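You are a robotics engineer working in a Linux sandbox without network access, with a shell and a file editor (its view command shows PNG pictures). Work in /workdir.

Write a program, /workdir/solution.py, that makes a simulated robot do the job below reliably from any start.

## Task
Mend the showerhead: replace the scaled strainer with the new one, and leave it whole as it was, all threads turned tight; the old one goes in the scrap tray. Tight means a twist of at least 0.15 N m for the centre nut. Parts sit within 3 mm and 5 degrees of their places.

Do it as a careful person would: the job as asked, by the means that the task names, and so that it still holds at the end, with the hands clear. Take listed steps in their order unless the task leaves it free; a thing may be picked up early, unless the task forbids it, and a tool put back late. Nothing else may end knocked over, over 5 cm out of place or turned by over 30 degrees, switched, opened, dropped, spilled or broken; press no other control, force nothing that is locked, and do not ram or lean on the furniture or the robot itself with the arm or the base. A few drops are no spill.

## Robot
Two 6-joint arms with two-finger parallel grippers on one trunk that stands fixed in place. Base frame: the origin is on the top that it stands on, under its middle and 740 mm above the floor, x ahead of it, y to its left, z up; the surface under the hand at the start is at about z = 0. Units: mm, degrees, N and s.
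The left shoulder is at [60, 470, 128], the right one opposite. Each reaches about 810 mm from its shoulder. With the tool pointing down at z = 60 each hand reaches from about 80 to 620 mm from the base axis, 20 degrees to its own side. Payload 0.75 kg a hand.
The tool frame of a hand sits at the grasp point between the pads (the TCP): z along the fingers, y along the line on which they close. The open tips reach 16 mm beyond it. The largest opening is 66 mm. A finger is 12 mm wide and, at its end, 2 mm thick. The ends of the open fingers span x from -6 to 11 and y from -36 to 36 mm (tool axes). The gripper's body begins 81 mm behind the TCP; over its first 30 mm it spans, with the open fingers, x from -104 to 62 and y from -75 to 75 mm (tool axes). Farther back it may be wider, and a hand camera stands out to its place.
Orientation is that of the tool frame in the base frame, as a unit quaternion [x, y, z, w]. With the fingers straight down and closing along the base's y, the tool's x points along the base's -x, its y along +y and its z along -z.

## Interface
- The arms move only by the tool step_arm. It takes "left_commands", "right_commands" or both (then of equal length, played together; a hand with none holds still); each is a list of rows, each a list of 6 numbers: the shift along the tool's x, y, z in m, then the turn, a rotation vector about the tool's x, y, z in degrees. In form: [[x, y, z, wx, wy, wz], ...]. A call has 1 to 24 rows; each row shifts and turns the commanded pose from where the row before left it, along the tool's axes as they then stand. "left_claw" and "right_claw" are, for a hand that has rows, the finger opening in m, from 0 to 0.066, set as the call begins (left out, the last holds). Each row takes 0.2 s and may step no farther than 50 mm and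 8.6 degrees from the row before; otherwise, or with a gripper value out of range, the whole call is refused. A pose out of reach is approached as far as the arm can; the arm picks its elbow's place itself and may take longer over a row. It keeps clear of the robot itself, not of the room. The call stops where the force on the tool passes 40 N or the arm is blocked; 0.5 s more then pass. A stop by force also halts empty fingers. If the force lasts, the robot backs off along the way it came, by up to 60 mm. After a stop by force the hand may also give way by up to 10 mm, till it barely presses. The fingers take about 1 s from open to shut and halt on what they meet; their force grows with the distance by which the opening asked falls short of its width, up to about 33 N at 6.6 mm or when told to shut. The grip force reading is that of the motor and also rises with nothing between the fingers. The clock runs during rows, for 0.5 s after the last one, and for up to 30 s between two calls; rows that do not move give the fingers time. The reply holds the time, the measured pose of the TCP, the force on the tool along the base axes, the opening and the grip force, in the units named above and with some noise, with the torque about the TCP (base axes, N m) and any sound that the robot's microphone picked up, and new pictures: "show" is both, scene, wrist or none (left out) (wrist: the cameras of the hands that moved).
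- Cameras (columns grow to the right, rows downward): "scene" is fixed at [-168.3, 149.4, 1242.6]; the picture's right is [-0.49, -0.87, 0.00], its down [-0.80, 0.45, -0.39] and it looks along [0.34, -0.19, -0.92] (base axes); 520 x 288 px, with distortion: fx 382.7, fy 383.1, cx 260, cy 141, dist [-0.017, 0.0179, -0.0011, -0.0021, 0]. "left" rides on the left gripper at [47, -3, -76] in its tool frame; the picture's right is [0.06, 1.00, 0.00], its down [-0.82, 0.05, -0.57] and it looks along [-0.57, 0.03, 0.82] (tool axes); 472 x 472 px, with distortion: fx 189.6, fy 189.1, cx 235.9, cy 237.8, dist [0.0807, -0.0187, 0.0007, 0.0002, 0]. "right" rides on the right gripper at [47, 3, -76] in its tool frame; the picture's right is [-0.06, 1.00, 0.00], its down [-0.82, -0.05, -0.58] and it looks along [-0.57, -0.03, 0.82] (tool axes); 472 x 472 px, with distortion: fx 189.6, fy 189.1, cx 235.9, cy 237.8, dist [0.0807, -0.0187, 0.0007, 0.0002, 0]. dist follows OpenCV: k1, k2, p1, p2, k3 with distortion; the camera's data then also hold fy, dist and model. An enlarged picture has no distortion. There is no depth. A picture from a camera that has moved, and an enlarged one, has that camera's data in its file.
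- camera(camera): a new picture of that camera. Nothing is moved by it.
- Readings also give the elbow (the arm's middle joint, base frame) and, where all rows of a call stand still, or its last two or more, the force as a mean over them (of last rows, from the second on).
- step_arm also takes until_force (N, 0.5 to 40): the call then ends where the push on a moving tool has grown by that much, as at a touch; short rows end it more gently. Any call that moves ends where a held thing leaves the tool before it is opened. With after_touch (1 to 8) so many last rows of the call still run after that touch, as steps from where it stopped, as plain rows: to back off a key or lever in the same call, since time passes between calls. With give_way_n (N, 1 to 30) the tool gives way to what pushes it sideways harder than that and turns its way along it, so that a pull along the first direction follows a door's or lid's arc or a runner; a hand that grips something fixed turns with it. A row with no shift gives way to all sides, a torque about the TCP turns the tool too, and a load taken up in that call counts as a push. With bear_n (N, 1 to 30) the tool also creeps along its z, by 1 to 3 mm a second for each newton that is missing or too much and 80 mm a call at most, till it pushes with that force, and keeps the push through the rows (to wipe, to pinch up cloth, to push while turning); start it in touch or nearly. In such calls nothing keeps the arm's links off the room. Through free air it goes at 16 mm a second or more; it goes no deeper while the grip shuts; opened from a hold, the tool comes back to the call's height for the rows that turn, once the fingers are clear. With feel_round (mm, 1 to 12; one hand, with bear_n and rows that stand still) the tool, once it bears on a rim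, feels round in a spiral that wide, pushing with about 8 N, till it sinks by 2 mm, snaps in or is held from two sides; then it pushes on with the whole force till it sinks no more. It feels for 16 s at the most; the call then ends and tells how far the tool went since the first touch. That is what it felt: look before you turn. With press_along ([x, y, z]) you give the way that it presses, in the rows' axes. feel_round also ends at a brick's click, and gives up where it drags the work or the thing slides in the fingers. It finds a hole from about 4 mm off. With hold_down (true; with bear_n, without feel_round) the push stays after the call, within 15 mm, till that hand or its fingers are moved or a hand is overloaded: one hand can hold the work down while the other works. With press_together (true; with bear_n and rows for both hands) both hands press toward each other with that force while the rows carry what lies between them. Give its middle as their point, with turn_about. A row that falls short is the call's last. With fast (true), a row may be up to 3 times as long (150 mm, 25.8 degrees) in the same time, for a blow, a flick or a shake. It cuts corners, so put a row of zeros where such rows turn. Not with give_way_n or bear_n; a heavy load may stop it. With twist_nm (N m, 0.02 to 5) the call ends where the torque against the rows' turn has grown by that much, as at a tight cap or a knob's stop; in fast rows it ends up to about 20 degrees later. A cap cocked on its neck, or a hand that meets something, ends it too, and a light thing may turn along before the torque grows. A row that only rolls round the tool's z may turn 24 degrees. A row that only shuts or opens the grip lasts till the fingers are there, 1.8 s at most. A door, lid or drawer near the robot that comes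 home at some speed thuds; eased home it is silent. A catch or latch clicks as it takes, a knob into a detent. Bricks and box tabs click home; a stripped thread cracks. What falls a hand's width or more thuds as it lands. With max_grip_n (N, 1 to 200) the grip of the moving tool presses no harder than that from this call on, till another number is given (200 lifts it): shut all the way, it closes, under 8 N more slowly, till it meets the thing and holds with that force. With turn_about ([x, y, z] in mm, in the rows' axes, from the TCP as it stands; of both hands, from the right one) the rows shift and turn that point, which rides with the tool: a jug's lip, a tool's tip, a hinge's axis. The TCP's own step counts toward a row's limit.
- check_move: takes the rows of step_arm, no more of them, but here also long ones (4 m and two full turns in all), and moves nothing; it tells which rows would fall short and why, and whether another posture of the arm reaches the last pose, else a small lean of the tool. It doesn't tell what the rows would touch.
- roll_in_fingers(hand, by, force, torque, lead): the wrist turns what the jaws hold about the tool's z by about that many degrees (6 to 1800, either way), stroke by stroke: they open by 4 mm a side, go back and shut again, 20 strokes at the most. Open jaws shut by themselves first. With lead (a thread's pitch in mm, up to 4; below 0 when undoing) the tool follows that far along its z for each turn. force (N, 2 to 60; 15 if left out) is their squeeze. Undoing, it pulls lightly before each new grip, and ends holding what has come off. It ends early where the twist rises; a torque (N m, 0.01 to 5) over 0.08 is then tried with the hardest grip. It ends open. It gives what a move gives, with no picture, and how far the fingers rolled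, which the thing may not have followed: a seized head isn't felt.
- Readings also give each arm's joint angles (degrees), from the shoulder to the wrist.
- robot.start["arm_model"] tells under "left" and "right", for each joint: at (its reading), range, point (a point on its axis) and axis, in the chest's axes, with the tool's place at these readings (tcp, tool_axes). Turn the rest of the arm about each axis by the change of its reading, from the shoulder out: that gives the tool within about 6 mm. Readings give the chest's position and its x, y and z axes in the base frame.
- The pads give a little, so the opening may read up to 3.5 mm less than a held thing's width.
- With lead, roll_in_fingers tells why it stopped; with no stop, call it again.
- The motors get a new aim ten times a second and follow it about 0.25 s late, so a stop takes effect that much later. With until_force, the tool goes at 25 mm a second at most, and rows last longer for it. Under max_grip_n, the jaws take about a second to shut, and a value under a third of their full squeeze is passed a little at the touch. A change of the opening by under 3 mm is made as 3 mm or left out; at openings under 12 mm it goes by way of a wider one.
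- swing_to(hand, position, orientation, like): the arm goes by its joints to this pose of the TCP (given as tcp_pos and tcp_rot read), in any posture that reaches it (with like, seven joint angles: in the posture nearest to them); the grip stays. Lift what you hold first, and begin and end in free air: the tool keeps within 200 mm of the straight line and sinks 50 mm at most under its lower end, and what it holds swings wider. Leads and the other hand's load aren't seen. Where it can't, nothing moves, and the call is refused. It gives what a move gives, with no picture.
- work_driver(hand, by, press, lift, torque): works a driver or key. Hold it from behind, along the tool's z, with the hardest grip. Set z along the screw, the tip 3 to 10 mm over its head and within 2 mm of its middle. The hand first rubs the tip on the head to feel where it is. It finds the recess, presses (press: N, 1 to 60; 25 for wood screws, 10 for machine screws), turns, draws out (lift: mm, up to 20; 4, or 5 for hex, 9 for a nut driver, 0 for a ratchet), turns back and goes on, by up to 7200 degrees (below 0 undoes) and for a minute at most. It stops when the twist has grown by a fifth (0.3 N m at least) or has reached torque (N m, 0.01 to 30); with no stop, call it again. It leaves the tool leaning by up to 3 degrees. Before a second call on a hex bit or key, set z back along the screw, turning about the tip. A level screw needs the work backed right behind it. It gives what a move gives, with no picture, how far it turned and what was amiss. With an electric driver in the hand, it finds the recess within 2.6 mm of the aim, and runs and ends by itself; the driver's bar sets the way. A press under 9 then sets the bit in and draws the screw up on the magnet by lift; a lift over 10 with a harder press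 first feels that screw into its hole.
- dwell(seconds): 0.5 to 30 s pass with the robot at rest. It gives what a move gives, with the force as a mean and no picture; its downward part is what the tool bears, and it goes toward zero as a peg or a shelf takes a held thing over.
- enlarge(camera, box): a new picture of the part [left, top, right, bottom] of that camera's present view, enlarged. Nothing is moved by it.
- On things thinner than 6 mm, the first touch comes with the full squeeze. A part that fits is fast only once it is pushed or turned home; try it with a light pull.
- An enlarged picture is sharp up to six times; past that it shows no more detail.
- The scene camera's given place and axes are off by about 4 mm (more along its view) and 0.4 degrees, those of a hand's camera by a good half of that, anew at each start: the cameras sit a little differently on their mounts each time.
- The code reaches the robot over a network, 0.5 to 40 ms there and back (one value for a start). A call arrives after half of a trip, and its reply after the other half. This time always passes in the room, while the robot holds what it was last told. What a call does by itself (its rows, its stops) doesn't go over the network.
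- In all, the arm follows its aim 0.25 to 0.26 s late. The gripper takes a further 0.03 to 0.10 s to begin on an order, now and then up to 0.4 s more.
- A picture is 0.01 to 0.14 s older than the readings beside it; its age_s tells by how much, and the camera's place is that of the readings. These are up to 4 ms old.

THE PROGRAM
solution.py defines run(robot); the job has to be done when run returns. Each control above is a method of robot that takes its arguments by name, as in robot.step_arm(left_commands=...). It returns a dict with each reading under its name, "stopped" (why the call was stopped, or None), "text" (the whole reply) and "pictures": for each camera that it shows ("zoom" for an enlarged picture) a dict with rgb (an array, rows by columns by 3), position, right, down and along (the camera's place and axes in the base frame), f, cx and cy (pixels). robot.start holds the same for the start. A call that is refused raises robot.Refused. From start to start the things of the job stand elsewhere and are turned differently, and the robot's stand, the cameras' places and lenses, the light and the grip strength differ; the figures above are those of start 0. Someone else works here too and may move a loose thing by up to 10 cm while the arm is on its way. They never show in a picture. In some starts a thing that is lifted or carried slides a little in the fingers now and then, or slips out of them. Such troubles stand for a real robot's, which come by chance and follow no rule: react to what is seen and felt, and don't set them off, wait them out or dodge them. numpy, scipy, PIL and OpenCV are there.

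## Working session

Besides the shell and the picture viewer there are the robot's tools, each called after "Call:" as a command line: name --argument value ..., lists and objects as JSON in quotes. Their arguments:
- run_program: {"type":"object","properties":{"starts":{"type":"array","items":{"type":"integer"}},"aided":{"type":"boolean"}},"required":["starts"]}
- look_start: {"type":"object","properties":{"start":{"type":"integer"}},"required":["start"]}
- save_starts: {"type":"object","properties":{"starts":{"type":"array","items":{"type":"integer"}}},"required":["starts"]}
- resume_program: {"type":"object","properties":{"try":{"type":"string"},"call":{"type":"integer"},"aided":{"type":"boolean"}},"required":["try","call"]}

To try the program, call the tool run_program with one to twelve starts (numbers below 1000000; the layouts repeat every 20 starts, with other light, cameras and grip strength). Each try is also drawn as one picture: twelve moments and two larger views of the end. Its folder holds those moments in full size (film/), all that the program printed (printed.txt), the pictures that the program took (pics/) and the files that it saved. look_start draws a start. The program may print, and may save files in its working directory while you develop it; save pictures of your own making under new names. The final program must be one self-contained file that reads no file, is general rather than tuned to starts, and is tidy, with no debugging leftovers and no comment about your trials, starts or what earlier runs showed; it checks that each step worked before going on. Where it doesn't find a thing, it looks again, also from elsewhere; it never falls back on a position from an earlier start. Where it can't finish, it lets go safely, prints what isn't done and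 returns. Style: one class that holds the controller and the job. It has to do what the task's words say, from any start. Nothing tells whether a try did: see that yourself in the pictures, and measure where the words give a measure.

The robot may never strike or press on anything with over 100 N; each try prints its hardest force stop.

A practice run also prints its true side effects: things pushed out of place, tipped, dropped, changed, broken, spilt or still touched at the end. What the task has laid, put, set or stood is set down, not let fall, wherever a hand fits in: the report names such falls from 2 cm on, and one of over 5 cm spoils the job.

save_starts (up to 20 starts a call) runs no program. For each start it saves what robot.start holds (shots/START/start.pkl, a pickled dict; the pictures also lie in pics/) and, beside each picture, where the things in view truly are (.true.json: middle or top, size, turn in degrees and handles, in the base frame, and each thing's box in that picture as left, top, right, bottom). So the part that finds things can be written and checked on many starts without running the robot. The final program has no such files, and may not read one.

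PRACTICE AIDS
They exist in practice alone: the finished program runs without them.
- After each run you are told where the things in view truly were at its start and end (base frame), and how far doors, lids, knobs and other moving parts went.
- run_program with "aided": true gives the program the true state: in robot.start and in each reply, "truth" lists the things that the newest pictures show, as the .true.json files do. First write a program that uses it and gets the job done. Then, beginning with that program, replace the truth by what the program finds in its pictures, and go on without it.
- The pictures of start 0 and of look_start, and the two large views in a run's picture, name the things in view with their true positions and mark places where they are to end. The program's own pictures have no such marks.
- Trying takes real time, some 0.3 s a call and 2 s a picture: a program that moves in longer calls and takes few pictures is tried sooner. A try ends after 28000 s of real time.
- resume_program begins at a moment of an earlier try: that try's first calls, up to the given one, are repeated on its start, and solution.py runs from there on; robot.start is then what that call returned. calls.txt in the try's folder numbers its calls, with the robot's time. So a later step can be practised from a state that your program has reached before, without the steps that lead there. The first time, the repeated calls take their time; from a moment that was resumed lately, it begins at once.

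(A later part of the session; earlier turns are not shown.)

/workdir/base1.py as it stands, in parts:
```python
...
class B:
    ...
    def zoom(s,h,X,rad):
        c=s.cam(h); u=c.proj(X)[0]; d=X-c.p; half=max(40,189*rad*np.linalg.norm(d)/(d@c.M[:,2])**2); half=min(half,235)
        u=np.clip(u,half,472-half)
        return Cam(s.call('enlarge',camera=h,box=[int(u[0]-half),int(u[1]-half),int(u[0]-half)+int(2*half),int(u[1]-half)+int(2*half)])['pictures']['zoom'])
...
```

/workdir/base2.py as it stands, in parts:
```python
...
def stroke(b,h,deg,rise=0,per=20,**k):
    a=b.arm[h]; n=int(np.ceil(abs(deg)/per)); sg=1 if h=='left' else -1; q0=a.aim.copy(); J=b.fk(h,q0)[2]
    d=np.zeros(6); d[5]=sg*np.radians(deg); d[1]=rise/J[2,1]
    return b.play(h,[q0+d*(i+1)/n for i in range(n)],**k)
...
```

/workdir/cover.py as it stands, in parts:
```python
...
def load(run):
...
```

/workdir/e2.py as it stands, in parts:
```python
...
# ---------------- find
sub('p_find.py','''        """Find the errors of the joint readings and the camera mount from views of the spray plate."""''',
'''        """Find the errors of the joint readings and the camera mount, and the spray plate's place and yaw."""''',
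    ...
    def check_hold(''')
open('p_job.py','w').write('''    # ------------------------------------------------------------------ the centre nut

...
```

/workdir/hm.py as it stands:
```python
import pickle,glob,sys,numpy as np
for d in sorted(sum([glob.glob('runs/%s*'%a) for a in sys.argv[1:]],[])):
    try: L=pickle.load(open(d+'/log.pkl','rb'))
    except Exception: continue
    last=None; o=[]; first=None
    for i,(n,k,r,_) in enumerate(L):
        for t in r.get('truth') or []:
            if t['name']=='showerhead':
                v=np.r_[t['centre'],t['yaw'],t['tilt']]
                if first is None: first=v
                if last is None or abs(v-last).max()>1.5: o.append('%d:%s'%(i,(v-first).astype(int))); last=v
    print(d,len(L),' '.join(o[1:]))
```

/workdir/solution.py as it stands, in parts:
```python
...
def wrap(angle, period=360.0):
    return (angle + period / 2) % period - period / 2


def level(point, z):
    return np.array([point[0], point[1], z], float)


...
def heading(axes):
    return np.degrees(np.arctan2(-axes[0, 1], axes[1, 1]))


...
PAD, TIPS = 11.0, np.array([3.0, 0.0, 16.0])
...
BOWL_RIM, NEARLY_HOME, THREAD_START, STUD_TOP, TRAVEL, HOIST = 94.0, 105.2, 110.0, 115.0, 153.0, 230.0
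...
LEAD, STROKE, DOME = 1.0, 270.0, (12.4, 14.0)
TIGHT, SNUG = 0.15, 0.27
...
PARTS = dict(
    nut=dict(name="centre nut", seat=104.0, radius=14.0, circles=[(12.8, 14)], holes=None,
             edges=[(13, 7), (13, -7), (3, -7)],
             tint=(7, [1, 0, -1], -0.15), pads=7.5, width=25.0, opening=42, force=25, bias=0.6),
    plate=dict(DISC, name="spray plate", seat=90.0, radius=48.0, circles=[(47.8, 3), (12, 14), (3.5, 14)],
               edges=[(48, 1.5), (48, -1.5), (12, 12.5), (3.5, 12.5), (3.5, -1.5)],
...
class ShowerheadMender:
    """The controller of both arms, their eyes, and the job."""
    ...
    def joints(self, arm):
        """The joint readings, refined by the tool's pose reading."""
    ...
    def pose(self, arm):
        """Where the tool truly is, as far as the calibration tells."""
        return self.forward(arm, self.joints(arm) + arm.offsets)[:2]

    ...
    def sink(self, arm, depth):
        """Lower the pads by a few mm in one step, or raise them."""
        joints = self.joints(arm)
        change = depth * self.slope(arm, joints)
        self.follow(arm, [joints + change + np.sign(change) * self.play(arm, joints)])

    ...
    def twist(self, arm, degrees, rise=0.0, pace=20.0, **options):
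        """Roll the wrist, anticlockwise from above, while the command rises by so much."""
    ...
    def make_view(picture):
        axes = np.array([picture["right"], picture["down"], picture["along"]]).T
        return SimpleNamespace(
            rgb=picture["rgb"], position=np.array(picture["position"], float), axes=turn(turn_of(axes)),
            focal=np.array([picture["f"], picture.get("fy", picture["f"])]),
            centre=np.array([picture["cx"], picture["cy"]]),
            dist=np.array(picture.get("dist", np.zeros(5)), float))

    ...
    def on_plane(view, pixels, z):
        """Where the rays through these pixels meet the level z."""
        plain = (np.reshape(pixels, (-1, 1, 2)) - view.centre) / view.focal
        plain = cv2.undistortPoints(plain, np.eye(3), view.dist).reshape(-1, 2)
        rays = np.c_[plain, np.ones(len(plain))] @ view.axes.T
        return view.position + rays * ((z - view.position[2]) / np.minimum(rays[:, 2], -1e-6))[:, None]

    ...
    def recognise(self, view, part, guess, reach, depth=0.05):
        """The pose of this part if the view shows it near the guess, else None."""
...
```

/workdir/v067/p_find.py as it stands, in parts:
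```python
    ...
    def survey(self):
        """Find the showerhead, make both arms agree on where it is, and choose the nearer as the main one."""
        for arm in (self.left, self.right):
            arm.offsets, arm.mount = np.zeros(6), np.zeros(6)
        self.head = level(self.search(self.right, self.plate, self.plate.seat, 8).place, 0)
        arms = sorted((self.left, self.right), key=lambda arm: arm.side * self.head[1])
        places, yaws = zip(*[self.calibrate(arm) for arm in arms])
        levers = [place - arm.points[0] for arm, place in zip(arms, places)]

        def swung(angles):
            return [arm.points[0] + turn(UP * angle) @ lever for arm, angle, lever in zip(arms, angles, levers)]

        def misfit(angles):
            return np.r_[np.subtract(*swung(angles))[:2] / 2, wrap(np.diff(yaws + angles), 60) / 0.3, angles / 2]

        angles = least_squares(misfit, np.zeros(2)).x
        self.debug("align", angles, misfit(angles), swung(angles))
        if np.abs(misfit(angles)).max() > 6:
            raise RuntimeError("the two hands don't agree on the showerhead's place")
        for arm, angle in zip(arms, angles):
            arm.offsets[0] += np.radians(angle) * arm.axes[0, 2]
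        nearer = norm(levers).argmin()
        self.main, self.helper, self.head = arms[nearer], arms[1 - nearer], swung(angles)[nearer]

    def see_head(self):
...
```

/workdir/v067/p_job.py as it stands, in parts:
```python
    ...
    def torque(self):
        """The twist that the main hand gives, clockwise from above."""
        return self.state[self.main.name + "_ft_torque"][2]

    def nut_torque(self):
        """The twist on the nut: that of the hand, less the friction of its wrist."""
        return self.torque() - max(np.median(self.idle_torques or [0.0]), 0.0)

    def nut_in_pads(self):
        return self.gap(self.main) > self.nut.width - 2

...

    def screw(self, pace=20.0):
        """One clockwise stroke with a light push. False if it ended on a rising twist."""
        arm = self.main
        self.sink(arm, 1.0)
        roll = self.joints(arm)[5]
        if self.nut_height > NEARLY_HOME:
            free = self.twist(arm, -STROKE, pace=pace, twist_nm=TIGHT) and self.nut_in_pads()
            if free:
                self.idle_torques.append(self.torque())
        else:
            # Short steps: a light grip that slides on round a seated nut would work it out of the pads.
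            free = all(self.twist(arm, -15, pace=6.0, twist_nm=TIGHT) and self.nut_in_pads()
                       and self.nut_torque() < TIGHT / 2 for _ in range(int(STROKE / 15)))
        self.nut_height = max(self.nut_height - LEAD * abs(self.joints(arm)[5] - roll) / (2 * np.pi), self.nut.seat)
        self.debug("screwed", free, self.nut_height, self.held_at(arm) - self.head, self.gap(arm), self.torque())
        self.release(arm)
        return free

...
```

Call:
run_program --starts '[180,181,182,183,184,185,186,187,188,189]'

```text
start 180: the program ran to its end; ended at 988 s after 634 calls; force stops 0; side effects: none; picture: runs/068_start180/film.png
truly, at the start (base frame, mm): new strainer middle [292.0, 85.0, 18.0], turned 152.0 degrees; spray plate middle [265.0, -40.0, 97.0], turned -90.0 degrees; centre nut middle [265.0, -40.0, 112.0], turned -90.0 degrees; scrap tray top [345.0, -240.0, 15.0], turned -90.0 degrees; scrap tray middle [345.0, -240.0, 24.0], turned -90.0 degrees; showerhead middle [265.0, -40.0, 63.0], turned -90.0 degrees; showerhead work board middle [275.0, -40.0, 6.0], turned -90.0 degrees; showerhead leaflet middle [539.0, -29.0, 133.0], turned -90.0 degrees
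truly, at the end (base frame, mm): new strainer middle [264.0, -40.0, 70.0], turned 1.0 degrees; spray plate middle [264.0, -40.0, 97.0], turned -80.0 degrees; centre nut middle [265.0, -40.0, 112.0], turned 172.0 degrees; scaled strainer middle [343.0, -238.0, 22.0], turned -126.0 degrees; scrap tray top [345.0, -240.0, 15.0], turned -90.0 degrees; scrap tray middle [345.0, -240.0, 24.0], turned -90.0 degrees; showerhead middle [265.0, -40.0, 63.0], turned -90.0 degrees
The centre nut takes a twist of 0.29 N m.
The showerhead is mended.

start 181: the program ran to its end; ended at 1163 s after 710 calls; force stops 0; side effects: none; picture: runs/068_start181/film.png
truly, at the start (base frame, mm): new strainer middle [344.0, 207.0, 18.0], turned -54.0 degrees; spray plate middle [315.0, 10.0, 97.0], turned -90.0 degrees; centre nut middle [315.0, 10.0, 112.0], turned -90.0 degrees; scrap tray top [395.0, -190.0, 15.0], turned -90.0 degrees; showerhead middle [315.0, 10.0, 63.0], turned -90.0 degrees; scrap tray middle [395.0, -190.0, 24.0], turned -90.0 degrees; showerhead work board middle [325.0, 10.0, 6.0], turned -90.0 degrees; showerhead leaflet middle [599.0, -3.0, 133.0], turned -89.0 degrees
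truly, at the end (base frame, mm): new strainer middle [315.0, 9.0, 70.0], turned -72.0 degrees; water spreader middle [315.0, 9.0, 83.0], turned -60.0 degrees; spray plate middle [316.0, 10.0, 97.0], turned -89.0 degrees; centre nut middle [315.0, 10.0, 112.0], turned 180.0 degrees; scaled strainer middle [394.0, -191.0, 22.0], turned 26.0 degrees; scrap tray top [395.0, -190.0, 15.0], turned -90.0 degrees; scrap tray middle [395.0, -190.0, 24.0], turned -90.0 degrees
Trouble: stopped in row 8 (left hand): the held thing left the tool; the commanded pose is now the measured one.
The centre nut takes a twist of 0.27 N m.
The showerhead is mended.

start 182: the program ran to its end; ended at 974 s after 644 calls; force stops 0; side effects: none; picture: runs/068_start182/film.png
truly, at the start (base frame, mm): new strainer middle [344.0, 132.0, 18.0], turned -56.0 degrees; spray plate middle [265.0, -40.0, 97.0], turned -90.0 degrees; centre nut middle [265.0, -40.0, 112.0], turned -90.0 degrees; scrap tray top [345.0, -240.0, 15.0], turned -90.0 degrees; scrap tray middle [345.0, -240.0, 24.0], turned -90.0 degrees; showerhead middle [265.0, -40.0, 63.0], turned -90.0 degrees; showerhead leaflet middle [547.0, 11.0, 133.0], turned -92.0 degrees; showerhead work board middle [275.0, -40.0, 6.0], turned -90.0 degrees
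truly, at the end (base frame, mm): new strainer middle [265.0, -39.0, 70.0], turned 69.0 degrees; spray plate middle [265.0, -39.0, 97.0], turned -91.0 degrees; centre nut middle [265.0, -39.0, 112.0], turned 172.0 degrees; scaled strainer middle [344.0, -239.0, 22.0], turned -127.0 degrees; scrap tray top [345.0, -239.0, 15.0], turned -90.0 degrees; scrap tray middle [345.0, -239.0, 24.0], turned -90.0 degrees; showerhead middle [265.0, -39.0, 63.0], turned -90.0 degrees
The centre nut takes a twist of 0.30 N m.
The showerhead is mended.

start 183: the program ran to its end; ended at 797 s after 557 calls; force stops 0; side effects: none; picture: runs/068_start183/film.png
truly, at the start (base frame, mm): new strainer middle [321.0, 81.0, 18.0], turned 136.0 degrees; spray plate middle [315.0, -40.0, 97.0], turned -90.0 degrees; centre nut middle [315.0, -40.0, 112.0], turned -90.0 degrees; scrap tray top [395.0, -240.0, 15.0], turned -90.0 degrees; showerhead middle [315.0, -40.0, 63.0], turned -90.0 degrees; showerhead work board middle [325.0, -40.0, 6.0], turned -90.0 degrees; scrap tray middle [395.0, -240.0, 24.0], turned -90.0 degrees; showerhead leaflet middle [600.0, -71.0, 133.0], turned -91.0 degrees
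truly, at the end (base frame, mm): new strainer middle [315.0, -39.0, 70.0], turned -71.0 degrees; spray plate middle [315.0, -39.0, 97.0], turned -91.0 degrees; centre nut middle [315.0, -40.0, 112.0], turned 161.0 degrees; scaled strainer middle [393.0, -240.0, 22.0], turned -144.0 degrees; scrap tray top [395.0, -240.0, 15.0], turned -90.0 degrees; scrap tray middle [395.0, -240.0, 24.0], turned -90.0 degrees
The centre nut takes a twist of 0.31 N m.
The showerhead is mended.

start 184: the program ran to its end; ended at 1010 s after 674 calls; force stops 0; side effects: none; picture: runs/068_start184/film.png
truly, at the start (base frame, mm): new strainer middle [485.0, -4.0, 18.0], turned -71.0 degrees; spray plate middle [365.0, -40.0, 97.0], turned -90.0 degrees; centre nut middle [365.0, -40.0, 112.0], turned -90.0 degrees; scrap tray top [445.0, -240.0, 15.0], turned -90.0 degrees; scrap tray middle [445.0, -240.0, 24.0], turned -90.0 degrees; showerhead middle [365.0, -40.0, 63.0], turned -90.0 degrees; showerhead work board middle [375.0, -40.0, 6.0], turned -90.0 degrees; showerhead leaflet middle [647.0, -69.0, 133.0], turned -89.0 degrees
truly, at the end (base frame, mm): new strainer middle [365.0, -39.0, 70.0], turned -128.0 degrees; spray plate middle [365.0, -40.0, 97.0], turned -94.0 degrees; centre nut middle [365.0, -40.0, 112.0], turned 161.0 degrees; scaled strainer middle [442.0, -239.0, 22.0], turned -144.0 degrees; scrap tray top [445.0, -240.0, 15.0], turned -90.0 degrees; scrap tray middle [445.0, -240.0, 24.0], turned -90.0 degrees
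Trouble: stopped in row 8 (right hand): the held thing left the tool; the commanded pose is now the measured one.
The centre nut takes a twist of 0.27 N m.
The showerhead is mended.

start 185: the program ran to its end; ended at 793 s after 545 calls; force stops 0; side effects: none; picture: runs/068_start185/film.png
truly, at the start (base frame, mm): new strainer middle [346.0, 156.0, 18.0], turned -145.0 degrees; spray plate middle [315.0, -90.0, 97.0], turned -90.0 degrees; centre nut middle [315.0, -90.0, 112.0], turned -90.0 degrees; scrap tray top [395.0, -290.0, 15.0], turned -90.0 degrees; showerhead middle [315.0, -90.0, 63.0], turned -90.0 degrees; scrap tray middle [395.0, -290.0, 24.0], turned -90.0 degrees; showerhead work board middle [325.0, -90.0, 6.0], turned -90.0 degrees; showerhead leaflet middle [597.0, -85.0, 133.0], turned -91.0 degrees
truly, at the end (base frame, mm): new strainer middle [315.0, -90.0, 70.0], turned -112.0 degrees; spray plate middle [316.0, -90.0, 97.0], turned -91.0 degrees; centre nut middle [315.0, -90.0, 112.0], turned 162.0 degrees; scaled strainer middle [394.0, -290.0, 22.0], turned -117.0 degrees; scrap tray top [395.0, -290.0, 15.0], turned -90.0 degrees; scrap tray middle [395.0, -290.0, 24.0], turned -90.0 degrees; showerhead middle [315.0, -90.0, 63.0], turned -90.0 degrees; showerhead work board middle [325.0, -90.0, 6.0], turned -90.0 degrees
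The centre nut takes a twist of 0.27 N m.
The showerhead is mended.

start 186: the program ran to its end; ended at 1008 s after 646 calls; force stops 0; side effects: none; picture: runs/068_start186/film.png
truly, at the start (base frame, mm): new strainer middle [384.0, 199.0, 18.0], turned -81.0 degrees; spray plate middle [265.0, -40.0, 97.0], turned -90.0 degrees; centre nut middle [265.0, -40.0, 112.0], turned -90.0 degrees; scrap tray top [345.0, -240.0, 15.0], turned -90.0 degrees; scrap tray middle [345.0, -240.0, 24.0], turned -90.0 degrees; showerhead middle [265.0, -40.0, 63.0], turned -90.0 degrees; showerhead work board middle [275.0, -40.0, 6.0], turned -90.0 degrees; showerhead leaflet middle [540.0, -56.0, 133.0], turned -89.0 degrees
truly, at the end (base frame, mm): new strainer middle [265.0, -39.0, 70.0], turned 76.0 degrees; spray plate middle [265.0, -39.0, 97.0], turned -90.0 degrees; centre nut middle [265.0, -40.0, 112.0], turned 79.0 degrees; scaled strainer middle [343.0, -241.0, 22.0], turned -130.0 degrees; scrap tray top [345.0, -240.0, 15.0], turned -90.0 degrees; scrap tray middle [345.0, -240.0, 24.0], turned -90.0 degrees
The centre nut takes a twist of 0.29 N m.
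The showerhead is mended.

start 187: the program ran to its end; ended at 1008 s after 674 calls; force stops 0; side effects: none; picture: runs/068_start187/film.png
truly, at the start (base frame, mm): new strainer middle [344.0, 105.0, 18.0], turned -176.0 degrees; spray plate middle [365.0, 10.0, 97.0], turned -90.0 degrees; centre nut middle [365.0, 10.0, 112.0], turned -90.0 degrees; scrap tray top [445.0, -190.0, 15.0], turned -90.0 degrees; showerhead middle [365.0, 10.0, 63.0], turned -90.0 degrees; scrap tray middle [445.0, -190.0, 24.0], turned -90.0 degrees; showerhead work board middle [375.0, 10.0, 6.0], turned -90.0 degrees; showerhead leaflet middle [641.0, -10.0, 133.0], turned -89.0 degrees
truly, at the end (base frame, mm): new strainer middle [365.0, 10.0, 70.0], turned 48.0 degrees; water spreader middle [365.0, 9.0, 83.0], turned -90.0 degrees; spray plate middle [365.0, 10.0, 97.0], turned -91.0 degrees; centre nut middle [365.0, 10.0, 112.0], turned -90.0 degrees; scaled strainer middle [444.0, -193.0, 22.0], turned 18.0 degrees; scrap tray top [445.0, -190.0, 15.0], turned -90.0 degrees; scrap tray middle [445.0, -190.0, 24.0], turned -90.0 degrees
The centre nut takes a twist of 0.27 N m.
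The showerhead is mended.

start 188: the program ran to its end; ended at 1170 s after 756 calls; force stops 0; side effects: none; picture: runs/068_start188/film.png
truly, at the start (base frame, mm): new strainer middle [460.0, 299.0, 18.0], turned -125.0 degrees; spray plate middle [365.0, 10.0, 97.0], turned -90.0 degrees; centre nut middle [365.0, 10.0, 112.0], turned -90.0 degrees; scrap tray top [445.0, -190.0, 15.0], turned -90.0 degrees; scrap tray middle [445.0, -190.0, 24.0], turned -90.0 degrees; showerhead middle [365.0, 10.0, 63.0], turned -90.0 degrees; showerhead work board middle [375.0, 10.0, 6.0], turned -90.0 degrees; showerhead leaflet middle [655.0, -93.0, 133.0], turned -90.0 degrees
truly, at the end (base frame, mm): new strainer middle [364.0, 11.0, 70.0], turned -128.0 degrees; water spreader middle [365.0, 11.0, 83.0], turned -91.0 degrees; spray plate middle [365.0, 11.0, 97.0], turned -90.0 degrees; centre nut middle [365.0, 11.0, 112.0], turned -177.0 degrees; scaled strainer middle [442.0, -191.0, 22.0], turned 16.0 degrees; scrap tray top [445.0, -189.0, 15.0], turned -90.0 degrees; scrap tray middle [445.0, -189.0, 24.0], turned -90.0 degrees
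The centre nut takes a twist of 0.28 N m.
The showerhead is mended.

start 189: the program ran to its end; ended at 1129 s after 699 calls; force stops 0; side effects: none; picture: runs/068_start189/film.png
truly, at the start (base frame, mm): new strainer middle [293.0, 343.0, 18.0], turned -33.0 degrees; spray plate middle [215.0, 60.0, 97.0], turned -90.0 degrees; centre nut middle [215.0, 60.0, 112.0], turned -90.0 degrees; scrap tray top [295.0, -140.0, 15.0], turned -90.0 degrees; showerhead middle [215.0, 60.0, 63.0], turned -90.0 degrees; showerhead leaflet middle [503.0, 139.0, 133.0], turned -91.0 degrees; showerhead work board middle [225.0, 60.0, 6.0], turned -90.0 degrees; scrap tray middle [295.0, -140.0, 24.0], turned -90.0 degrees
truly, at the end (base frame, mm): water spreader middle [215.0, 59.0, 83.0], turned -91.0 degrees; spray plate middle [215.0, 59.0, 97.0], turned -78.0 degrees; centre nut middle [215.0, 60.0, 112.0], turned 172.0 degrees; scaled strainer middle [293.0, -140.0, 22.0], turned 176.0 degrees; scrap tray top [295.0, -140.0, 15.0], turned -90.0 degrees; scrap tray middle [295.0, -140.0, 24.0], turned -90.0 degrees; showerhead leaflet middle [503.0, 139.0, 133.0], turned -91.0 degrees; showerhead middle [215.0, 60.0, 63.0], turned -90.0 degrees; showerhead work board middle [225.0, 60.0, 6.0], turned -90.0 degrees
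Trouble: stopped in row 6 (left hand): the held thing left the tool; the commanded pose is now the measured one.
The centre nut takes a twist of 0.27 N m.
The showerhead is mended.
```

```bash
cd /workdir; cat > yawpics.py <<'E'
import glob,cv2,numpy as np,os,json,importlib.util,sys
from types import SimpleNamespace
sp=importlib.util.spec_from_file_location('s','v067/solution.py'); S=importlib.util.module_from_spec(sp); sp.loader.exec_module(S)
b=S.ShowerheadMender.__new__(S.ShowerheadMender)
b.parts=[SimpleNamespace(**z,place=None,axes=np.eye(3),yaw=None,spot=None,fitted=True) for z in S.PARTS.values()]
b.nut,b.plate,b.spreader,b.old,b.new=b.parts
run,x,y=sys.argv[1],float(sys.argv[2]),float(sys.argv[3]); o=[]
for f in sorted(glob.glob(f'runs/{run}/pics/*zoom.png')):
    n=int(os.path.basename(f)[:3])
    if n<45: continue
    j=json.load(open(f[:-4]+'.json')); j['rgb']=cv2.imread(f)[...,::-1].copy()
    v=b.make_view(j); c=b.on_plane(v,np.array([[v.rgb.shape[1]/2,v.rgb.shape[0]/2]]),100)[0]
    if np.hypot(c[0]-x,c[1]-y)>40: continue
    s=b.recognise(v,b.plate,S.level(c,90),20,8)
    if s: o.append('%d:%.1f'%(n,S.wrap(S.heading(s.axes),60)))
print(run,' '.join(o))
E
export OMP_NUM_THREADS=1; python3 yawpics.py 068_start180 265 -40 & python3 yawpics.py 068_start189 215 60; wait; python3 yawpics.py 068_start184 365 -40 & python3 yawpics.py 051_start122 265 -40; wait
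```

```text
068_start180 45:2.7 47:1.2 50:1.8 54:1.9 60:2.2 63:2.2 67:2.2 69:2.2 136:2.2 138:2.2 139:2.3 162:2.2 163:2.4 185:2.3 186:2.5 202:2.2 215:2.3 231:2.5 245:2.3 268:2.5 282:2.4 296:2.5 315:2.4 316:2.4 516:2.4 517:2.4 519:2.3 539:2.5 558:2.7 570:2.7 583:2.7 595:2.7 606:2.6 607:2.5 619:2.6 634:13.0 635:12.8 662:13.0
068_start189 45:1.8 49:1.6 55:2.2 58:2.2 62:2.1 66:2.1 82:2.5 96:2.1 98:2.1 99:2.1 118:2.2 119:2.2 142:0.9 143:2.2 155:1.9 156:2.2 170:0.8 187:1.3 207:0.9 227:1.4 240:1.1 255:2.2 273:2.2 274:2.3 573:2.5 574:2.5 576:2.5 592:2.4 614:3.9 627:3.5 644:3.5 657:3.6 668:3.8 681:15.8 694:16.1 725:15.3
051_start122 46:-5.4 49:-3.8 53:-3.7 59:-4.8 62:-4.8 66:-4.9 70:-4.8 125:-4.8 127:-4.8 128:-4.8 146:-4.6 162:-4.6 182:-4.9 198:-4.6 214:-4.6 215:-4.4 227:-4.7 251:-4.7 266:-4.5 279:-4.4 298:-4.5 299:-4.5 496:-5.0 497:-5.0 499:-5.0 519:-4.8 541:-4.6 556:-4.7 569:-4.6 592:-4.5 609:-4.5 622:-4.8 636:-4.7 674:-10.3 675:-10.3
068_start184 47:0.3 50:0.3 54:0.4 56:0.3 127:0.4 129:0.4 130:0.4 143:0.1 163:-0.2 179:-0.0 193:-0.1 194:0.1 208:0.0 222:-0.1 236:0.2 255:-0.1 270:0.4 288:0.5 289:0.6 312:-1.6 313:-1.6 317:-1.6 318:-1.6 530:0.2 531:0.2 533:0.2 555:-0.4 581:0.1 594:-0.0 610:-0.1 625:-0.2 639:-2.6 650:-2.9 661:-3.2 689:-3.1
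```

```bash
cd /workdir && cat > creep2.py <<'E'
import pickle,glob,sys,numpy as np,importlib.util
sp=importlib.util.spec_from_file_location('s','v063/solution.py'); S=importlib.util.module_from_spec(sp); sp.loader.exec_module(S)
N=int(sys.argv[1])
for d in sorted(sum([glob.glob('runs/%s*'%a) for a in sys.argv[2:]],[])):
    L=pickle.load(open(d+'/log.pkl','rb')); O=[l.split() for l in open(d+'/out.txt')]
    def z(j):
        b=S.ShowerheadMender.__new__(S.ShowerheadMender); b.__dict__.update(pickle.loads(L[j][3])); b.state=[e[2] for e in L[:j+1] if 'left_tcp_pos' in e[2]][-1]
        p,M=b.pose(b.main); return (p+M@S.TIPS)[2]-104
    for e in [int(l[0]) for l in O if 'screwed' in l][1:][-N:]:
        s=max(j for j in range(e) if 'max_grip_n' in L[j][1])
        print('%-13s'%d[5:],' '.join('%.1f'%z(j) for j in range(s+1,e+1) if j<s+3 or 'twist_nm' in L[j][1]))
E
python3 creep2.py 1 062 066 049_start111 050_start115
```

```text
049_start111  3.0 3.0 2.8 1.7 1.5 1.4 1.3 1.0 -0.1 -0.6 -0.7 -0.6 -0.6 -0.7 -0.8 -0.8 -0.8 -0.9 -0.9 -0.9
050_start115  4.2 2.8 2.8 2.7 2.6 2.6 2.5 2.4 2.3 2.2 2.3 2.3 2.2 2.2 2.2 1.9 2.0 1.8 1.6 0.7
062_start132  1.1 1.1 0.6
062_start148  4.5 4.4 4.4 4.3 4.1 4.1 4.0 3.5 2.4 1.8 1.2 1.0 0.9 0.9 0.8 0.7 -1.7 -2.2 -2.2
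062_start45   2.8 1.8 1.2 1.0 0.7 0.7 0.7 0.6 0.5 0.5 0.4 0.3 0.3 0.2 0.2 0.1 -0.1 -0.2 -0.3 -0.3
062_start53   2.7 2.0 1.9 2.1 1.6 1.4 1.2 0.8 0.8 0.7 0.7 0.6 0.5 0.5
062_start67   2.3 2.1 -1.9
066_start169  2.4 2.3 2.3 2.3 2.2 2.2 2.1 2.1 2.1 2.0 1.9 1.8 1.8 1.7 1.7 1.6 1.6 1.5 1.5 1.5
066_start29   2.4 1.8 1.2
066_start49   1.4 1.3 1.3 1.2 1.2 1.2 1.1 1.0 0.8 0.7 0.5 0.4 0.4 0.2 0.1 -0.1 -0.1 -0.0 -0.1 -0.1
066_start53   3.4 3.3 3.3 3.3 3.3 3.2 3.2 3.3 3.1 3.1 2.9 2.8 2.7 2.7 2.6 2.7 2.4 2.1 2.0 1.9
066_start67   2.6 2.5 1.0 0.5 0.2 -0.0 -0.0 -0.2 -0.2 -0.2 -0.3 -0.3 -0.3 -0.7 -0.7 -0.7 -0.8 -0.9 -1.1
066_start9    2.6 2.5 2.5 2.4 2.3 2.2 2.1 2.0 1.9 1.9 1.9 1.8 1.8 1.7 1.7 1.6 1.6 1.5 1.5 1.3
```

```bash
cd /workdir && python3 - <<'E'
s=open('p_job.py').read()
old=s[s.index("    def screw(self"):s.index("        self.nut_height = max(self.nut_height - LEAD")]
new='''    def bear_on_nut(self):
        """Push lightly, so that the nut stays deep in the pads, but keep the fingertips off the spray plate."""
        tcp, tool = self.pose(self.main)
        room = (tcp + tool @ TIPS)[2] - self.nut.seat
        self.sink(self.main, 1.0 if room > 4.5 else 0.0 if room > 2 else -0.5)

    def screw(self, pace=20.0):
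        """One clockwise stroke. False if it ended on a rising twist."""
        arm = self.main
        roll, nearly_home = self.joints(arm)[5], self.nut_height <= NEARLY_HOME
        # Short steps near the seat: a light grip that slides on round a seated nut would work it out of the pads.
        step, pace, most = (15, 6.0, TIGHT / 2) if nearly_home else (67.5, pace, np.inf)
        for _ in range(int(STROKE / step)):
            self.bear_on_nut()
            free = self.twist(arm, -step, pace=pace, twist_nm=TIGHT) and self.nut_in_pads() and self.nut_torque() < most
            if not free:
                break
            if not nearly_home:
                self.idle_torques.append(self.torque())
'''
open('p_job.py','w').write(s.replace(old,new))
s=open('p_find.py').read()
o="        self.main, self.helper, self.head = arms[nearer], arms[1 - nearer], swung(angles)[nearer]\n"; assert o in s
open('p_find.py','w').write(s.replace(o,o+"        self.plate.yaw = yaws[nearer] + angles[nearer]\n"))
E
sed -n '/def bear_on_nut/,/def tighten/p' p_job.py; python3 mkfinal.py; python3 mk.py jall.py
```

```text
    def bear_on_nut(self):
        """Push lightly, so that the nut stays deep in the pads, but keep the fingertips off the spray plate."""
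        tcp, tool = self.pose(self.main)
        room = (tcp + tool @ TIPS)[2] - self.nut.seat
        self.sink(self.main, 1.0 if room > 4.5 else 0.0 if room > 2 else -0.5)

    def screw(self, pace=20.0):
        """One clockwise stroke. False if it ended on a rising twist."""
        arm = self.main
        roll, nearly_home = self.joints(arm)[5], self.nut_height <= NEARLY_HOME
        # Short steps near the seat: a light grip that slides on round a seated nut would work it out of the pads.
        step, pace, most = (15, 6.0, TIGHT / 2) if nearly_home else (67.5, pace, np.inf)
        for _ in range(int(STROKE / step)):
            self.bear_on_nut()
            free = self.twist(arm, -step, pace=pace, twist_nm=TIGHT) and self.nut_in_pads() and self.nut_torque() < most
            if not free:
                break
            if not nearly_home:
                self.idle_torques.append(self.torque())
        self.nut_height = max(self.nut_height - LEAD * abs(self.joints(arm)[5] - roll) / (2 * np.pi), self.nut.seat)
        self.debug("screwed", free, self.nut_height, self.held_at(arm) - self.head, self.gap(arm), self.torque())
        self.release(arm)
        return free

    def tighten(self):
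1521 lines; longest 120
```

Call:
run_program --starts '[148,67,180,189,105,61,53,56,127,122]' --aided true

```text
start 148: the program ran to its end; ended at 1296 s after 870 calls; force stops 0; side effects: none; picture: runs/069_start148/film.png
truly, at the start (base frame, mm): new strainer middle [460.0, 299.0, 18.0], turned -125.0 degrees; spray plate middle [365.0, 10.0, 97.0], turned -90.0 degrees; centre nut middle [365.0, 10.0, 112.0], turned -90.0 degrees; scrap tray top [445.0, -190.0, 15.0], turned -90.0 degrees; showerhead middle [365.0, 10.0, 63.0], turned -90.0 degrees; showerhead work board middle [375.0, 10.0, 6.0], turned -90.0 degrees; scrap tray middle [445.0, -190.0, 24.0], turned -90.0 degrees; showerhead leaflet middle [655.0, -93.0, 133.0], turned -90.0 degrees
truly, at the end (base frame, mm): new strainer middle [365.0, 10.0, 70.0], turned -127.0 degrees; water spreader middle [365.0, 10.0, 83.0], turned -92.0 degrees; spray plate middle [365.0, 10.0, 97.0], turned -91.0 degrees; centre nut middle [365.0, 10.0, 112.0], turned 171.0 degrees; scaled strainer middle [442.0, -193.0, 22.0], turned 19.0 degrees; scrap tray top [445.0, -190.0, 15.0], turned -90.0 degrees; scrap tray middle [445.0, -190.0, 24.0], turned -90.0 degrees
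The showerhead is mended.

start 67: the program ran to its end; ended at 991 s after 698 calls; force stops 0; side effects: none; picture: runs/069_start67/film.png
truly, at the start (base frame, mm): new strainer middle [344.0, 105.0, 18.0], turned -176.0 degrees; spray plate middle [365.0, 10.0, 97.0], turned -90.0 degrees; centre nut middle [365.0, 10.0, 112.0], turned -90.0 degrees; scrap tray top [445.0, -190.0, 15.0], turned -90.0 degrees; showerhead middle [365.0, 10.0, 63.0], turned -90.0 degrees; scrap tray middle [445.0, -190.0, 24.0], turned -90.0 degrees; showerhead work board middle [375.0, 10.0, 6.0], turned -90.0 degrees; showerhead leaflet middle [641.0, -10.0, 133.0], turned -89.0 degrees
truly, at the end (base frame, mm): new strainer middle [365.0, 10.0, 70.0], turned 46.0 degrees; water spreader middle [364.0, 10.0, 83.0], turned -89.0 degrees; spray plate middle [364.0, 10.0, 97.0], turned -90.0 degrees; centre nut middle [365.0, 10.0, 112.0], turned -177.0 degrees; scaled strainer middle [443.0, -191.0, 22.0], turned 18.0 degrees; scrap tray top [445.0, -190.0, 15.0], turned -90.0 degrees; scrap tray middle [445.0, -190.0, 24.0], turned -90.0 degrees
The showerhead is mended.

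start 180: the program ran to its end; ended at 1069 s after 713 calls; force stops 0; side effects: none; picture: runs/069_start180/film.png
truly, at the start (base frame, mm): new strainer middle [292.0, 85.0, 18.0], turned 152.0 degrees; spray plate middle [265.0, -40.0, 97.0], turned -90.0 degrees; centre nut middle [265.0, -40.0, 112.0], turned -90.0 degrees; scrap tray top [345.0, -240.0, 15.0], turned -90.0 degrees; scrap tray middle [345.0, -240.0, 24.0], turned -90.0 degrees; showerhead middle [265.0, -40.0, 63.0], turned -90.0 degrees; showerhead work board middle [275.0, -40.0, 6.0], turned -90.0 degrees; showerhead leaflet middle [539.0, -29.0, 133.0], turned -90.0 degrees
truly, at the end (base frame, mm): new strainer middle [265.0, -39.0, 70.0], turned -2.0 degrees; spray plate middle [266.0, -39.0, 97.0], turned -90.0 degrees; centre nut middle [265.0, -39.0, 112.0], turned 172.0 degrees; scaled strainer middle [343.0, -237.0, 22.0], turned -145.0 degrees; scrap tray top [345.0, -239.0, 15.0], turned -90.0 degrees; scrap tray middle [345.0, -239.0, 24.0], turned -90.0 degrees
The showerhead is mended.

start 189: the program ran to its end; ended at 1095 s after 716 calls; force stops 0; side effects: none; picture: runs/069_start189/film.png
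truly, at the start (base frame, mm): new strainer middle [293.0, 343.0, 18.0], turned -33.0 degrees; spray plate middle [215.0, 60.0, 97.0], turned -90.0 degrees; centre nut middle [215.0, 60.0, 112.0], turned -90.0 degrees; scrap tray top [295.0, -140.0, 15.0], turned -90.0 degrees; showerhead middle [215.0, 60.0, 63.0], turned -90.0 degrees; showerhead leaflet middle [503.0, 139.0, 133.0], turned -91.0 degrees; showerhead work board middle [225.0, 60.0, 6.0], turned -90.0 degrees; scrap tray middle [295.0, -140.0, 24.0], turned -90.0 degrees
truly, at the end (base frame, mm): new strainer middle [215.0, 60.0, 70.0], turned -143.0 degrees; water spreader middle [215.0, 60.0, 83.0], turned -90.0 degrees; spray plate middle [215.0, 59.0, 97.0], turned -92.0 degrees; centre nut middle [215.0, 60.0, 112.0], turned 171.0 degrees; scaled strainer middle [293.0, -140.0, 22.0], turned 176.0 degrees; scrap tray top [295.0, -140.0, 15.0], turned -90.0 degrees; scrap tray middle [295.0, -140.0, 24.0], turned -90.0 degrees; showerhead leaflet middle [503.0, 139.0, 133.0], turned -91.0 degrees; showerhead middle [215.0, 60.0, 63.0], turned -90.0 degrees; showerhead work board middle [225.0, 60.0, 6.0], turned -90.0 degrees
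291 scrap lift_off draw_up move glide follow : stopped in row 17 (left hand): the held thing left the tool; the commanded pose is now the measured one
The showerhead is mended.

start 105: the program ran to its end; ended at 989 s after 680 calls; force stops 0; side effects: none; picture: runs/069_start105/film.png
truly, at the start (base frame, mm): new strainer middle [346.0, 156.0, 18.0], turned -145.0 degrees; spray plate middle [315.0, -90.0, 97.0], turned -90.0 degrees; centre nut middle [315.0, -90.0, 112.0], turned -90.0 degrees; scrap tray top [395.0, -290.0, 15.0], turned -90.0 degrees; showerhead middle [315.0, -90.0, 63.0], turned -90.0 degrees; scrap tray middle [395.0, -290.0, 24.0], turned -90.0 degrees; showerhead work board middle [325.0, -90.0, 6.0], turned -90.0 degrees; showerhead leaflet middle [597.0, -85.0, 133.0], turned -91.0 degrees
truly, at the end (base frame, mm): new strainer middle [314.0, -90.0, 70.0], turned -111.0 degrees; spray plate middle [315.0, -90.0, 97.0], turned -91.0 degrees; centre nut middle [315.0, -90.0, 112.0], turned 161.0 degrees; scaled strainer middle [396.0, -291.0, 22.0], turned -117.0 degrees; scrap tray top [395.0, -290.0, 15.0], turned -90.0 degrees; scrap tray middle [395.0, -290.0, 24.0], turned -90.0 degrees; showerhead middle [315.0, -90.0, 63.0], turned -90.0 degrees; showerhead work board middle [325.0, -90.0, 6.0], turned -90.0 degrees
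The showerhead is mended.

start 61: the program ran to its end; ended at 1034 s after 701 calls; force stops 0; side effects: none; picture: runs/069_start61/film.png
truly, at the start (base frame, mm): new strainer middle [344.0, 207.0, 18.0], turned -54.0 degrees; spray plate middle [315.0, 10.0, 97.0], turned -90.0 degrees; centre nut middle [315.0, 10.0, 112.0], turned -90.0 degrees; scrap tray top [395.0, -190.0, 15.0], turned -90.0 degrees; showerhead middle [315.0, 10.0, 63.0], turned -90.0 degrees; scrap tray middle [395.0, -190.0, 24.0], turned -90.0 degrees; showerhead work board middle [325.0, 10.0, 6.0], turned -90.0 degrees; showerhead leaflet middle [599.0, -3.0, 133.0], turned -89.0 degrees
truly, at the end (base frame, mm): new strainer middle [316.0, 10.0, 70.0], turned -64.0 degrees; water spreader middle [315.0, 10.0, 83.0], turned -90.0 degrees; spray plate middle [314.0, 10.0, 97.0], turned -89.0 degrees; centre nut middle [315.0, 10.0, 112.0], turned -180.0 degrees; scaled strainer middle [393.0, -191.0, 22.0], turned 32.0 degrees; scrap tray top [395.0, -190.0, 15.0], turned -90.0 degrees; scrap tray middle [395.0, -190.0, 24.0], turned -90.0 degrees
The showerhead is mended.

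start 53: the program ran to its end; ended at 963 s after 677 calls; force stops 0; side effects: none; picture: runs/069_start53/film.png
truly, at the start (base frame, mm): new strainer middle [440.0, 136.0, 18.0], turned -94.0 degrees; spray plate middle [315.0, 110.0, 97.0], turned -90.0 degrees; centre nut middle [315.0, 110.0, 112.0], turned -90.0 degrees; scrap tray top [395.0, -90.0, 15.0], turned -90.0 degrees; showerhead middle [315.0, 110.0, 63.0], turned -90.0 degrees; scrap tray middle [395.0, -90.0, 24.0], turned -90.0 degrees; showerhead work board middle [325.0, 110.0, 6.0], turned -90.0 degrees; showerhead leaflet middle [594.0, 113.0, 133.0], turned -89.0 degrees
truly, at the end (base frame, mm): new strainer middle [316.0, 108.0, 70.0], turned -19.0 degrees; water spreader middle [315.0, 109.0, 83.0], turned -92.0 degrees; spray plate middle [316.0, 108.0, 97.0], turned -90.0 degrees; centre nut middle [316.0, 109.0, 112.0], turned -172.0 degrees; scaled strainer middle [394.0, -92.0, 22.0], turned -147.0 degrees; scrap tray top [396.0, -91.0, 15.0], turned -90.0 degrees; showerhead middle [316.0, 109.0, 63.0], turned -90.0 degrees; showerhead work board middle [325.0, 109.0, 6.0], turned -90.0 degrees; scrap tray middle [396.0, -91.0, 24.0], turned -90.0 degrees
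The showerhead is mended.

start 56: the program ran to its end; ended at 909 s after 652 calls; force stops 0; side effects: none; picture: runs/069_start56/film.png
truly, at the start (base frame, mm): new strainer middle [383.0, 141.0, 18.0], turned 106.0 degrees; spray plate middle [365.0, -90.0, 97.0], turned -90.0 degrees; centre nut middle [365.0, -90.0, 112.0], turned -90.0 degrees; scrap tray top [445.0, -290.0, 15.0], turned -90.0 degrees; scrap tray middle [445.0, -290.0, 24.0], turned -90.0 degrees; showerhead middle [365.0, -90.0, 63.0], turned -90.0 degrees; showerhead work board middle [375.0, -90.0, 6.0], turned -90.0 degrees; showerhead leaflet middle [644.0, -128.0, 133.0], turned -88.0 degrees
truly, at the end (base frame, mm): new strainer middle [364.0, -90.0, 70.0], turned 21.0 degrees; spray plate middle [365.0, -91.0, 97.0], turned -93.0 degrees; scaled strainer middle [444.0, -289.0, 22.0], turned -118.0 degrees; scrap tray top [445.0, -290.0, 15.0], turned -90.0 degrees; scrap tray middle [445.0, -290.0, 24.0], turned -90.0 degrees; showerhead middle [365.0, -90.0, 63.0], turned -91.0 degrees; showerhead work board middle [375.0, -90.0, 6.0], turned -90.0 degrees
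The showerhead is mended.

start 127: the program ran to its end; ended at 1233 s after 830 calls; force stops 0; side effects: none; picture: runs/069_start127/film.png
truly, at the start (base frame, mm): new strainer middle [344.0, 105.0, 18.0], turned -176.0 degrees; spray plate middle [365.0, 10.0, 97.0], turned -90.0 degrees; centre nut middle [365.0, 10.0, 112.0], turned -90.0 degrees; scrap tray top [445.0, -190.0, 15.0], turned -90.0 degrees; showerhead middle [365.0, 10.0, 63.0], turned -90.0 degrees; showerhead work board middle [375.0, 10.0, 6.0], turned -90.0 degrees; scrap tray middle [445.0, -190.0, 24.0], turned -90.0 degrees; showerhead leaflet middle [641.0, -10.0, 133.0], turned -89.0 degrees
truly, at the end (base frame, mm): new strainer middle [364.0, 11.0, 70.0], turned 45.0 degrees; water spreader middle [364.0, 10.0, 83.0], turned -60.0 degrees; spray plate middle [365.0, 11.0, 97.0], turned -89.0 degrees; centre nut middle [365.0, 10.0, 112.0], turned -99.0 degrees; scaled strainer middle [444.0, -195.0, 22.0], turned 34.0 degrees; scrap tray top [445.0, -190.0, 15.0], turned -90.0 degrees; scrap tray middle [445.0, -190.0, 24.0], turned -90.0 degrees
448 refit fetch take confirm : the water spreader is not where it was
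The showerhead is mended.

start 122: the program ran to its end; ended at 1113 s after 743 calls; force stops 0; side effects: none; picture: runs/069_start122/film.png
truly, at the start (base frame, mm): new strainer middle [344.0, 132.0, 18.0], turned -56.0 degrees; spray plate middle [265.0, -40.0, 97.0], turned -90.0 degrees; centre nut middle [265.0, -40.0, 112.0], turned -90.0 degrees; scrap tray top [345.0, -240.0, 15.0], turned -90.0 degrees; scrap tray middle [345.0, -240.0, 24.0], turned -90.0 degrees; showerhead middle [265.0, -40.0, 63.0], turned -90.0 degrees; showerhead work board middle [275.0, -40.0, 6.0], turned -90.0 degrees; showerhead leaflet middle [547.0, 11.0, 133.0], turned -92.0 degrees
truly, at the end (base frame, mm): new strainer middle [266.0, -39.0, 70.0], turned 69.0 degrees; spray plate middle [265.0, -40.0, 97.0], turned -89.0 degrees; centre nut middle [266.0, -40.0, 112.0], turned 171.0 degrees; scaled strainer middle [343.0, -241.0, 22.0], turned -131.0 degrees; scrap tray top [345.0, -239.0, 15.0], turned -90.0 degrees; scrap tray middle [345.0, -239.0, 24.0], turned -90.0 degrees
The showerhead is mended.
```

```bash
cd /workdir && python3 creep2.py 4 069; python3 hm.py 069 | cut -c1-200; grep -h -E "twist of|Trouble" runs/069*/out.txt
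```

```text
069_start105  5.7 4.2 3.9 3.8 3.5 3.6
069_start105  2.1 2.1 1.9 2.1 2.0 1.9
069_start105  3.6 3.6 3.5 3.4 3.4 3.3
069_start105  2.3 2.3 2.1 2.2 2.2 2.2 2.2 2.2 2.1 2.1 2.1 2.1 2.1 2.1 2.1 2.1 2.1 2.1 2.0 2.0
069_start122  5.2 5.1 4.9 3.8 3.8 3.6
069_start122  6.3 6.3 6.1 5.9 5.8 5.5
069_start122  4.3 4.3 4.4 4.1 3.9 3.6
069_start122  4.9 5.0 4.8 4.8 4.6 4.5 4.6 4.5 4.7 4.6 4.4 4.5 4.5 4.4 4.4 4.5 4.4 4.5 4.5 4.4
069_start127  3.9 3.9 4.6 2.7 3.0 3.0
069_start127  4.4 4.4 4.4 4.2 4.0 3.9
069_start127  4.7 4.5 4.3 4.4 4.3 4.3 4.6 4.3 4.2 4.4 4.2 4.1 4.1 4.0 4.1 4.0 4.0 3.9 3.9 3.8
069_start127  1.5 1.7 2.7 3.8
069_start148  3.8 3.8 3.7 3.8 3.6 3.1
069_start148  3.6 3.6 3.7 3.4 3.2 3.2
069_start148  2.8 2.8 2.9 3.0 3.0 2.8 2.8 2.9 3.0 2.8 2.8 2.6 2.7 2.7 2.4 2.3 2.3 2.3 2.2 2.1
069_start148  0.1 0.1 0.2
069_start180  5.7 5.0 4.8 4.4 4.4 4.4
069_start180  4.1 4.1 4.0 3.8 3.7 3.5
069_start180  3.8 3.8 3.7 3.6 3.7 3.5
069_start180  3.5 3.5 3.5 3.5 3.5 3.5 3.5 3.3 3.4 3.3 3.3 3.2 3.2 3.1 3.1 3.0 3.0 3.0 3.1 3.1
069_start189  3.7 3.7 3.5 3.3 3.3 3.2
069_start189  5.0 5.0 4.9 4.5 3.8 3.5
069_start189  2.2 2.2 2.2 2.2 2.3 2.3 2.4 2.4 2.4 2.5 2.5 2.4 2.4 2.4 2.4 2.4 2.4 2.5 2.4 2.5
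069_start189  2.5 2.5 2.6
069_start53   3.5 3.5 3.3 3.1 3.0 2.8
069_start53   3.1 3.1 3.3 3.2 3.1 2.7
069_start53   3.4 3.4 3.3 3.3 3.2 3.2 3.1 3.0 3.0 3.0
069_start53   3.0 3.0 3.0 3.0 2.9 2.8 2.8 2.8 2.8 2.8
069_start56   5.7 5.6 4.7 4.6 4.3 4.7
069_start56   3.1 3.1 3.1 3.2 2.9 2.8
069_start56   3.8 3.8 3.7 3.7 3.6 3.6 3.5 3.5 3.5 3.4 3.4 3.3 3.3 3.2 3.2 3.1 3.1 3.0 3.0 3.0
069_start56   1.2 1.4 1.8
069_start61   3.3 3.3 3.4 3.4 3.2 3.1
069_start61   5.6 5.5 4.1 3.7 3.6 3.5
069_start61   3.1 3.1 3.1 3.0 3.0 2.9 2.9 2.9 2.8 2.8 2.8 2.6 2.6 2.5 2.5 2.5 2.6 2.6 2.7 2.5
069_start61   1.4 1.5 2.1
069_start67   4.5 4.5 4.4 4.3 4.2 4.1
069_start67   3.4 3.4 3.8 3.7 3.6 3.4
069_start67   4.3 4.3 4.2 4.0 3.9 3.5
069_start67   4.4 4.4 4.3 4.2 4.2 4.1 4.2 4.1 3.9 3.9 3.8 3.8 3.8 3.7 3.6 3.5 3.4 3.3 3.3 2.9
runs/069_start105 681 
runs/069_start122 744 
runs/069_start127 831 
runs/069_start148 871 
runs/069_start180 714 
runs/069_start189 717 
runs/069_start53 678 
runs/069_start56 653 
runs/069_start61 702 
runs/069_start67 699 
The centre nut takes a twist of 0.27 N m.
The centre nut takes a twist of 0.27 N m.
Trouble: the water spreader is not where it was.
The centre nut takes a twist of 0.27 N m.
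The centre nut takes a twist of 0.27 N m.
The centre nut takes a twist of 0.28 N m.
Trouble: stopped in row 17 (left hand): the held thing left the tool; the commanded pose is now the measured one.
The centre nut takes a twist of 0.28 N m.
The centre nut takes a twist of 0.01 N m.
The centre nut takes a twist of 0.27 N m.
The centre nut takes a twist of 0.28 N m.
The centre nut takes a twist of 0.27 N m.
The centre nut takes a twist of 0.30 N m.
```

```bash
cd /workdir && python3 - <<'E'
import pickle
L=pickle.load(open('runs/069_start56/log.pkl','rb'))
last=None
for i,e in enumerate(L):
    if i<590: continue
    t=[(t['centre'],t['yaw'],t['tilt']) for t in e[2].get('truth') or [] if t['name']=='centre nut' and 'centre' in t]
    if t!=last: print(i,e[0],t); last=t
E
tail -22 runs/069_start56/out.txt | cut -c1-140
```

```text
590 step_arm [([365.0, -90.0, 113.0], -124.0, 0)]
591 step_arm [([365.0, -90.0, 113.0], -139.0, 0)]
593 step_arm [([365.0, -90.0, 113.0], -153.0, 0)]
595 step_arm [([365.0, -90.0, 113.0], -168.0, 0)]
597 step_arm [([365.0, -90.0, 113.0], 178.0, 0)]
599 step_arm [([365.0, -90.0, 113.0], 164.0, 0)]
601 step_arm [([365.0, -90.0, 113.0], 149.0, 0)]
603 step_arm [([365.0, -90.0, 113.0], 135.0, 0)]
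605 step_arm [([365.0, -90.0, 113.0], 120.0, 0)]
607 step_arm [([365.0, -90.0, 113.0], 106.0, 0)]
609 step_arm [([365.0, -90.0, 112.0], 91.0, 0)]
620 step_arm [([365.0, -90.0, 112.0], 82.0, 0)]
632 step_arm [([365.0, -90.0, 112.0], 81.0, 0)]
633 step_arm [([365.0, -90.0, 112.0], 80.0, 0)]
634 step_arm [([365.0, -90.0, 112.0], 79.0, 0)]
635 step_arm [([365.0, -90.0, 112.0], 77.0, 0)]
636 step_arm [([365.0, -90.0, 112.0], 76.0, 0)]
637 step_arm [([365.0, -90.0, 112.0], 75.0, 0)]
638 step_arm [([365.0, -90.0, 112.0], 74.0, 0)]
639 step_arm [([365.0, -90.0, 112.0], 73.0, 0)]
640 step_arm [([365.0, -90.0, 112.0], 72.0, 0)]
641 step_arm [([365.0, -90.0, 112.0], 71.0, 0)]
642 step_arm [([365.0, -90.0, 112.0], 70.0, 0)]
643 step_arm [([365.0, -90.0, 112.0], 69.0, 0)]
   624 head <[362.64 -93.51  90.21] [ 0.   0.1 -3.9] 0.70>
   625 on_stud centre nut [362.64 -93.51   0.  ] <[362.89 -92.96 104.43]  0.79>
   626 settle 0 [-0.48 -0.91 -0.38] [-0.08 -0.21  0.18]
   627 settle 1 [-0.    0.2  -0.49] [ 0.   -0.03 -0.17]
   629 gripped centre nut 3 [-0.41  0.   -0.41] 24.90
   632 tight 0.14 0.11 0.73 24.90
   633 tight 0.15 0.12 0.65 24.90
   634 tight 0.12 0.09 0.84 24.90
   635 tight 0.18 0.15 0.64 24.90
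   636 tight 0.17 0.14 0.85 24.90
   637 tight 0.21 0.18 0.82 24.90
   638 tight 0.22 0.19 1.13 24.90
   639 tight 0.27 0.24 1.19 24.90
   640 tight 0.26 0.23 1.33 24.90
   641 tight 0.29 0.26 1.00 24.90
   642 tight 0.35 0.32 1.30 24.90
   643 tight 0.31 0.28 1.56 24.90
The centre nut takes a twist of 0.28 N m.
== 645 t 898.9 check_tray
== 651 t 906.5 withdraw left
== 651 t 906.5 withdraw right
The showerhead is mended.
```

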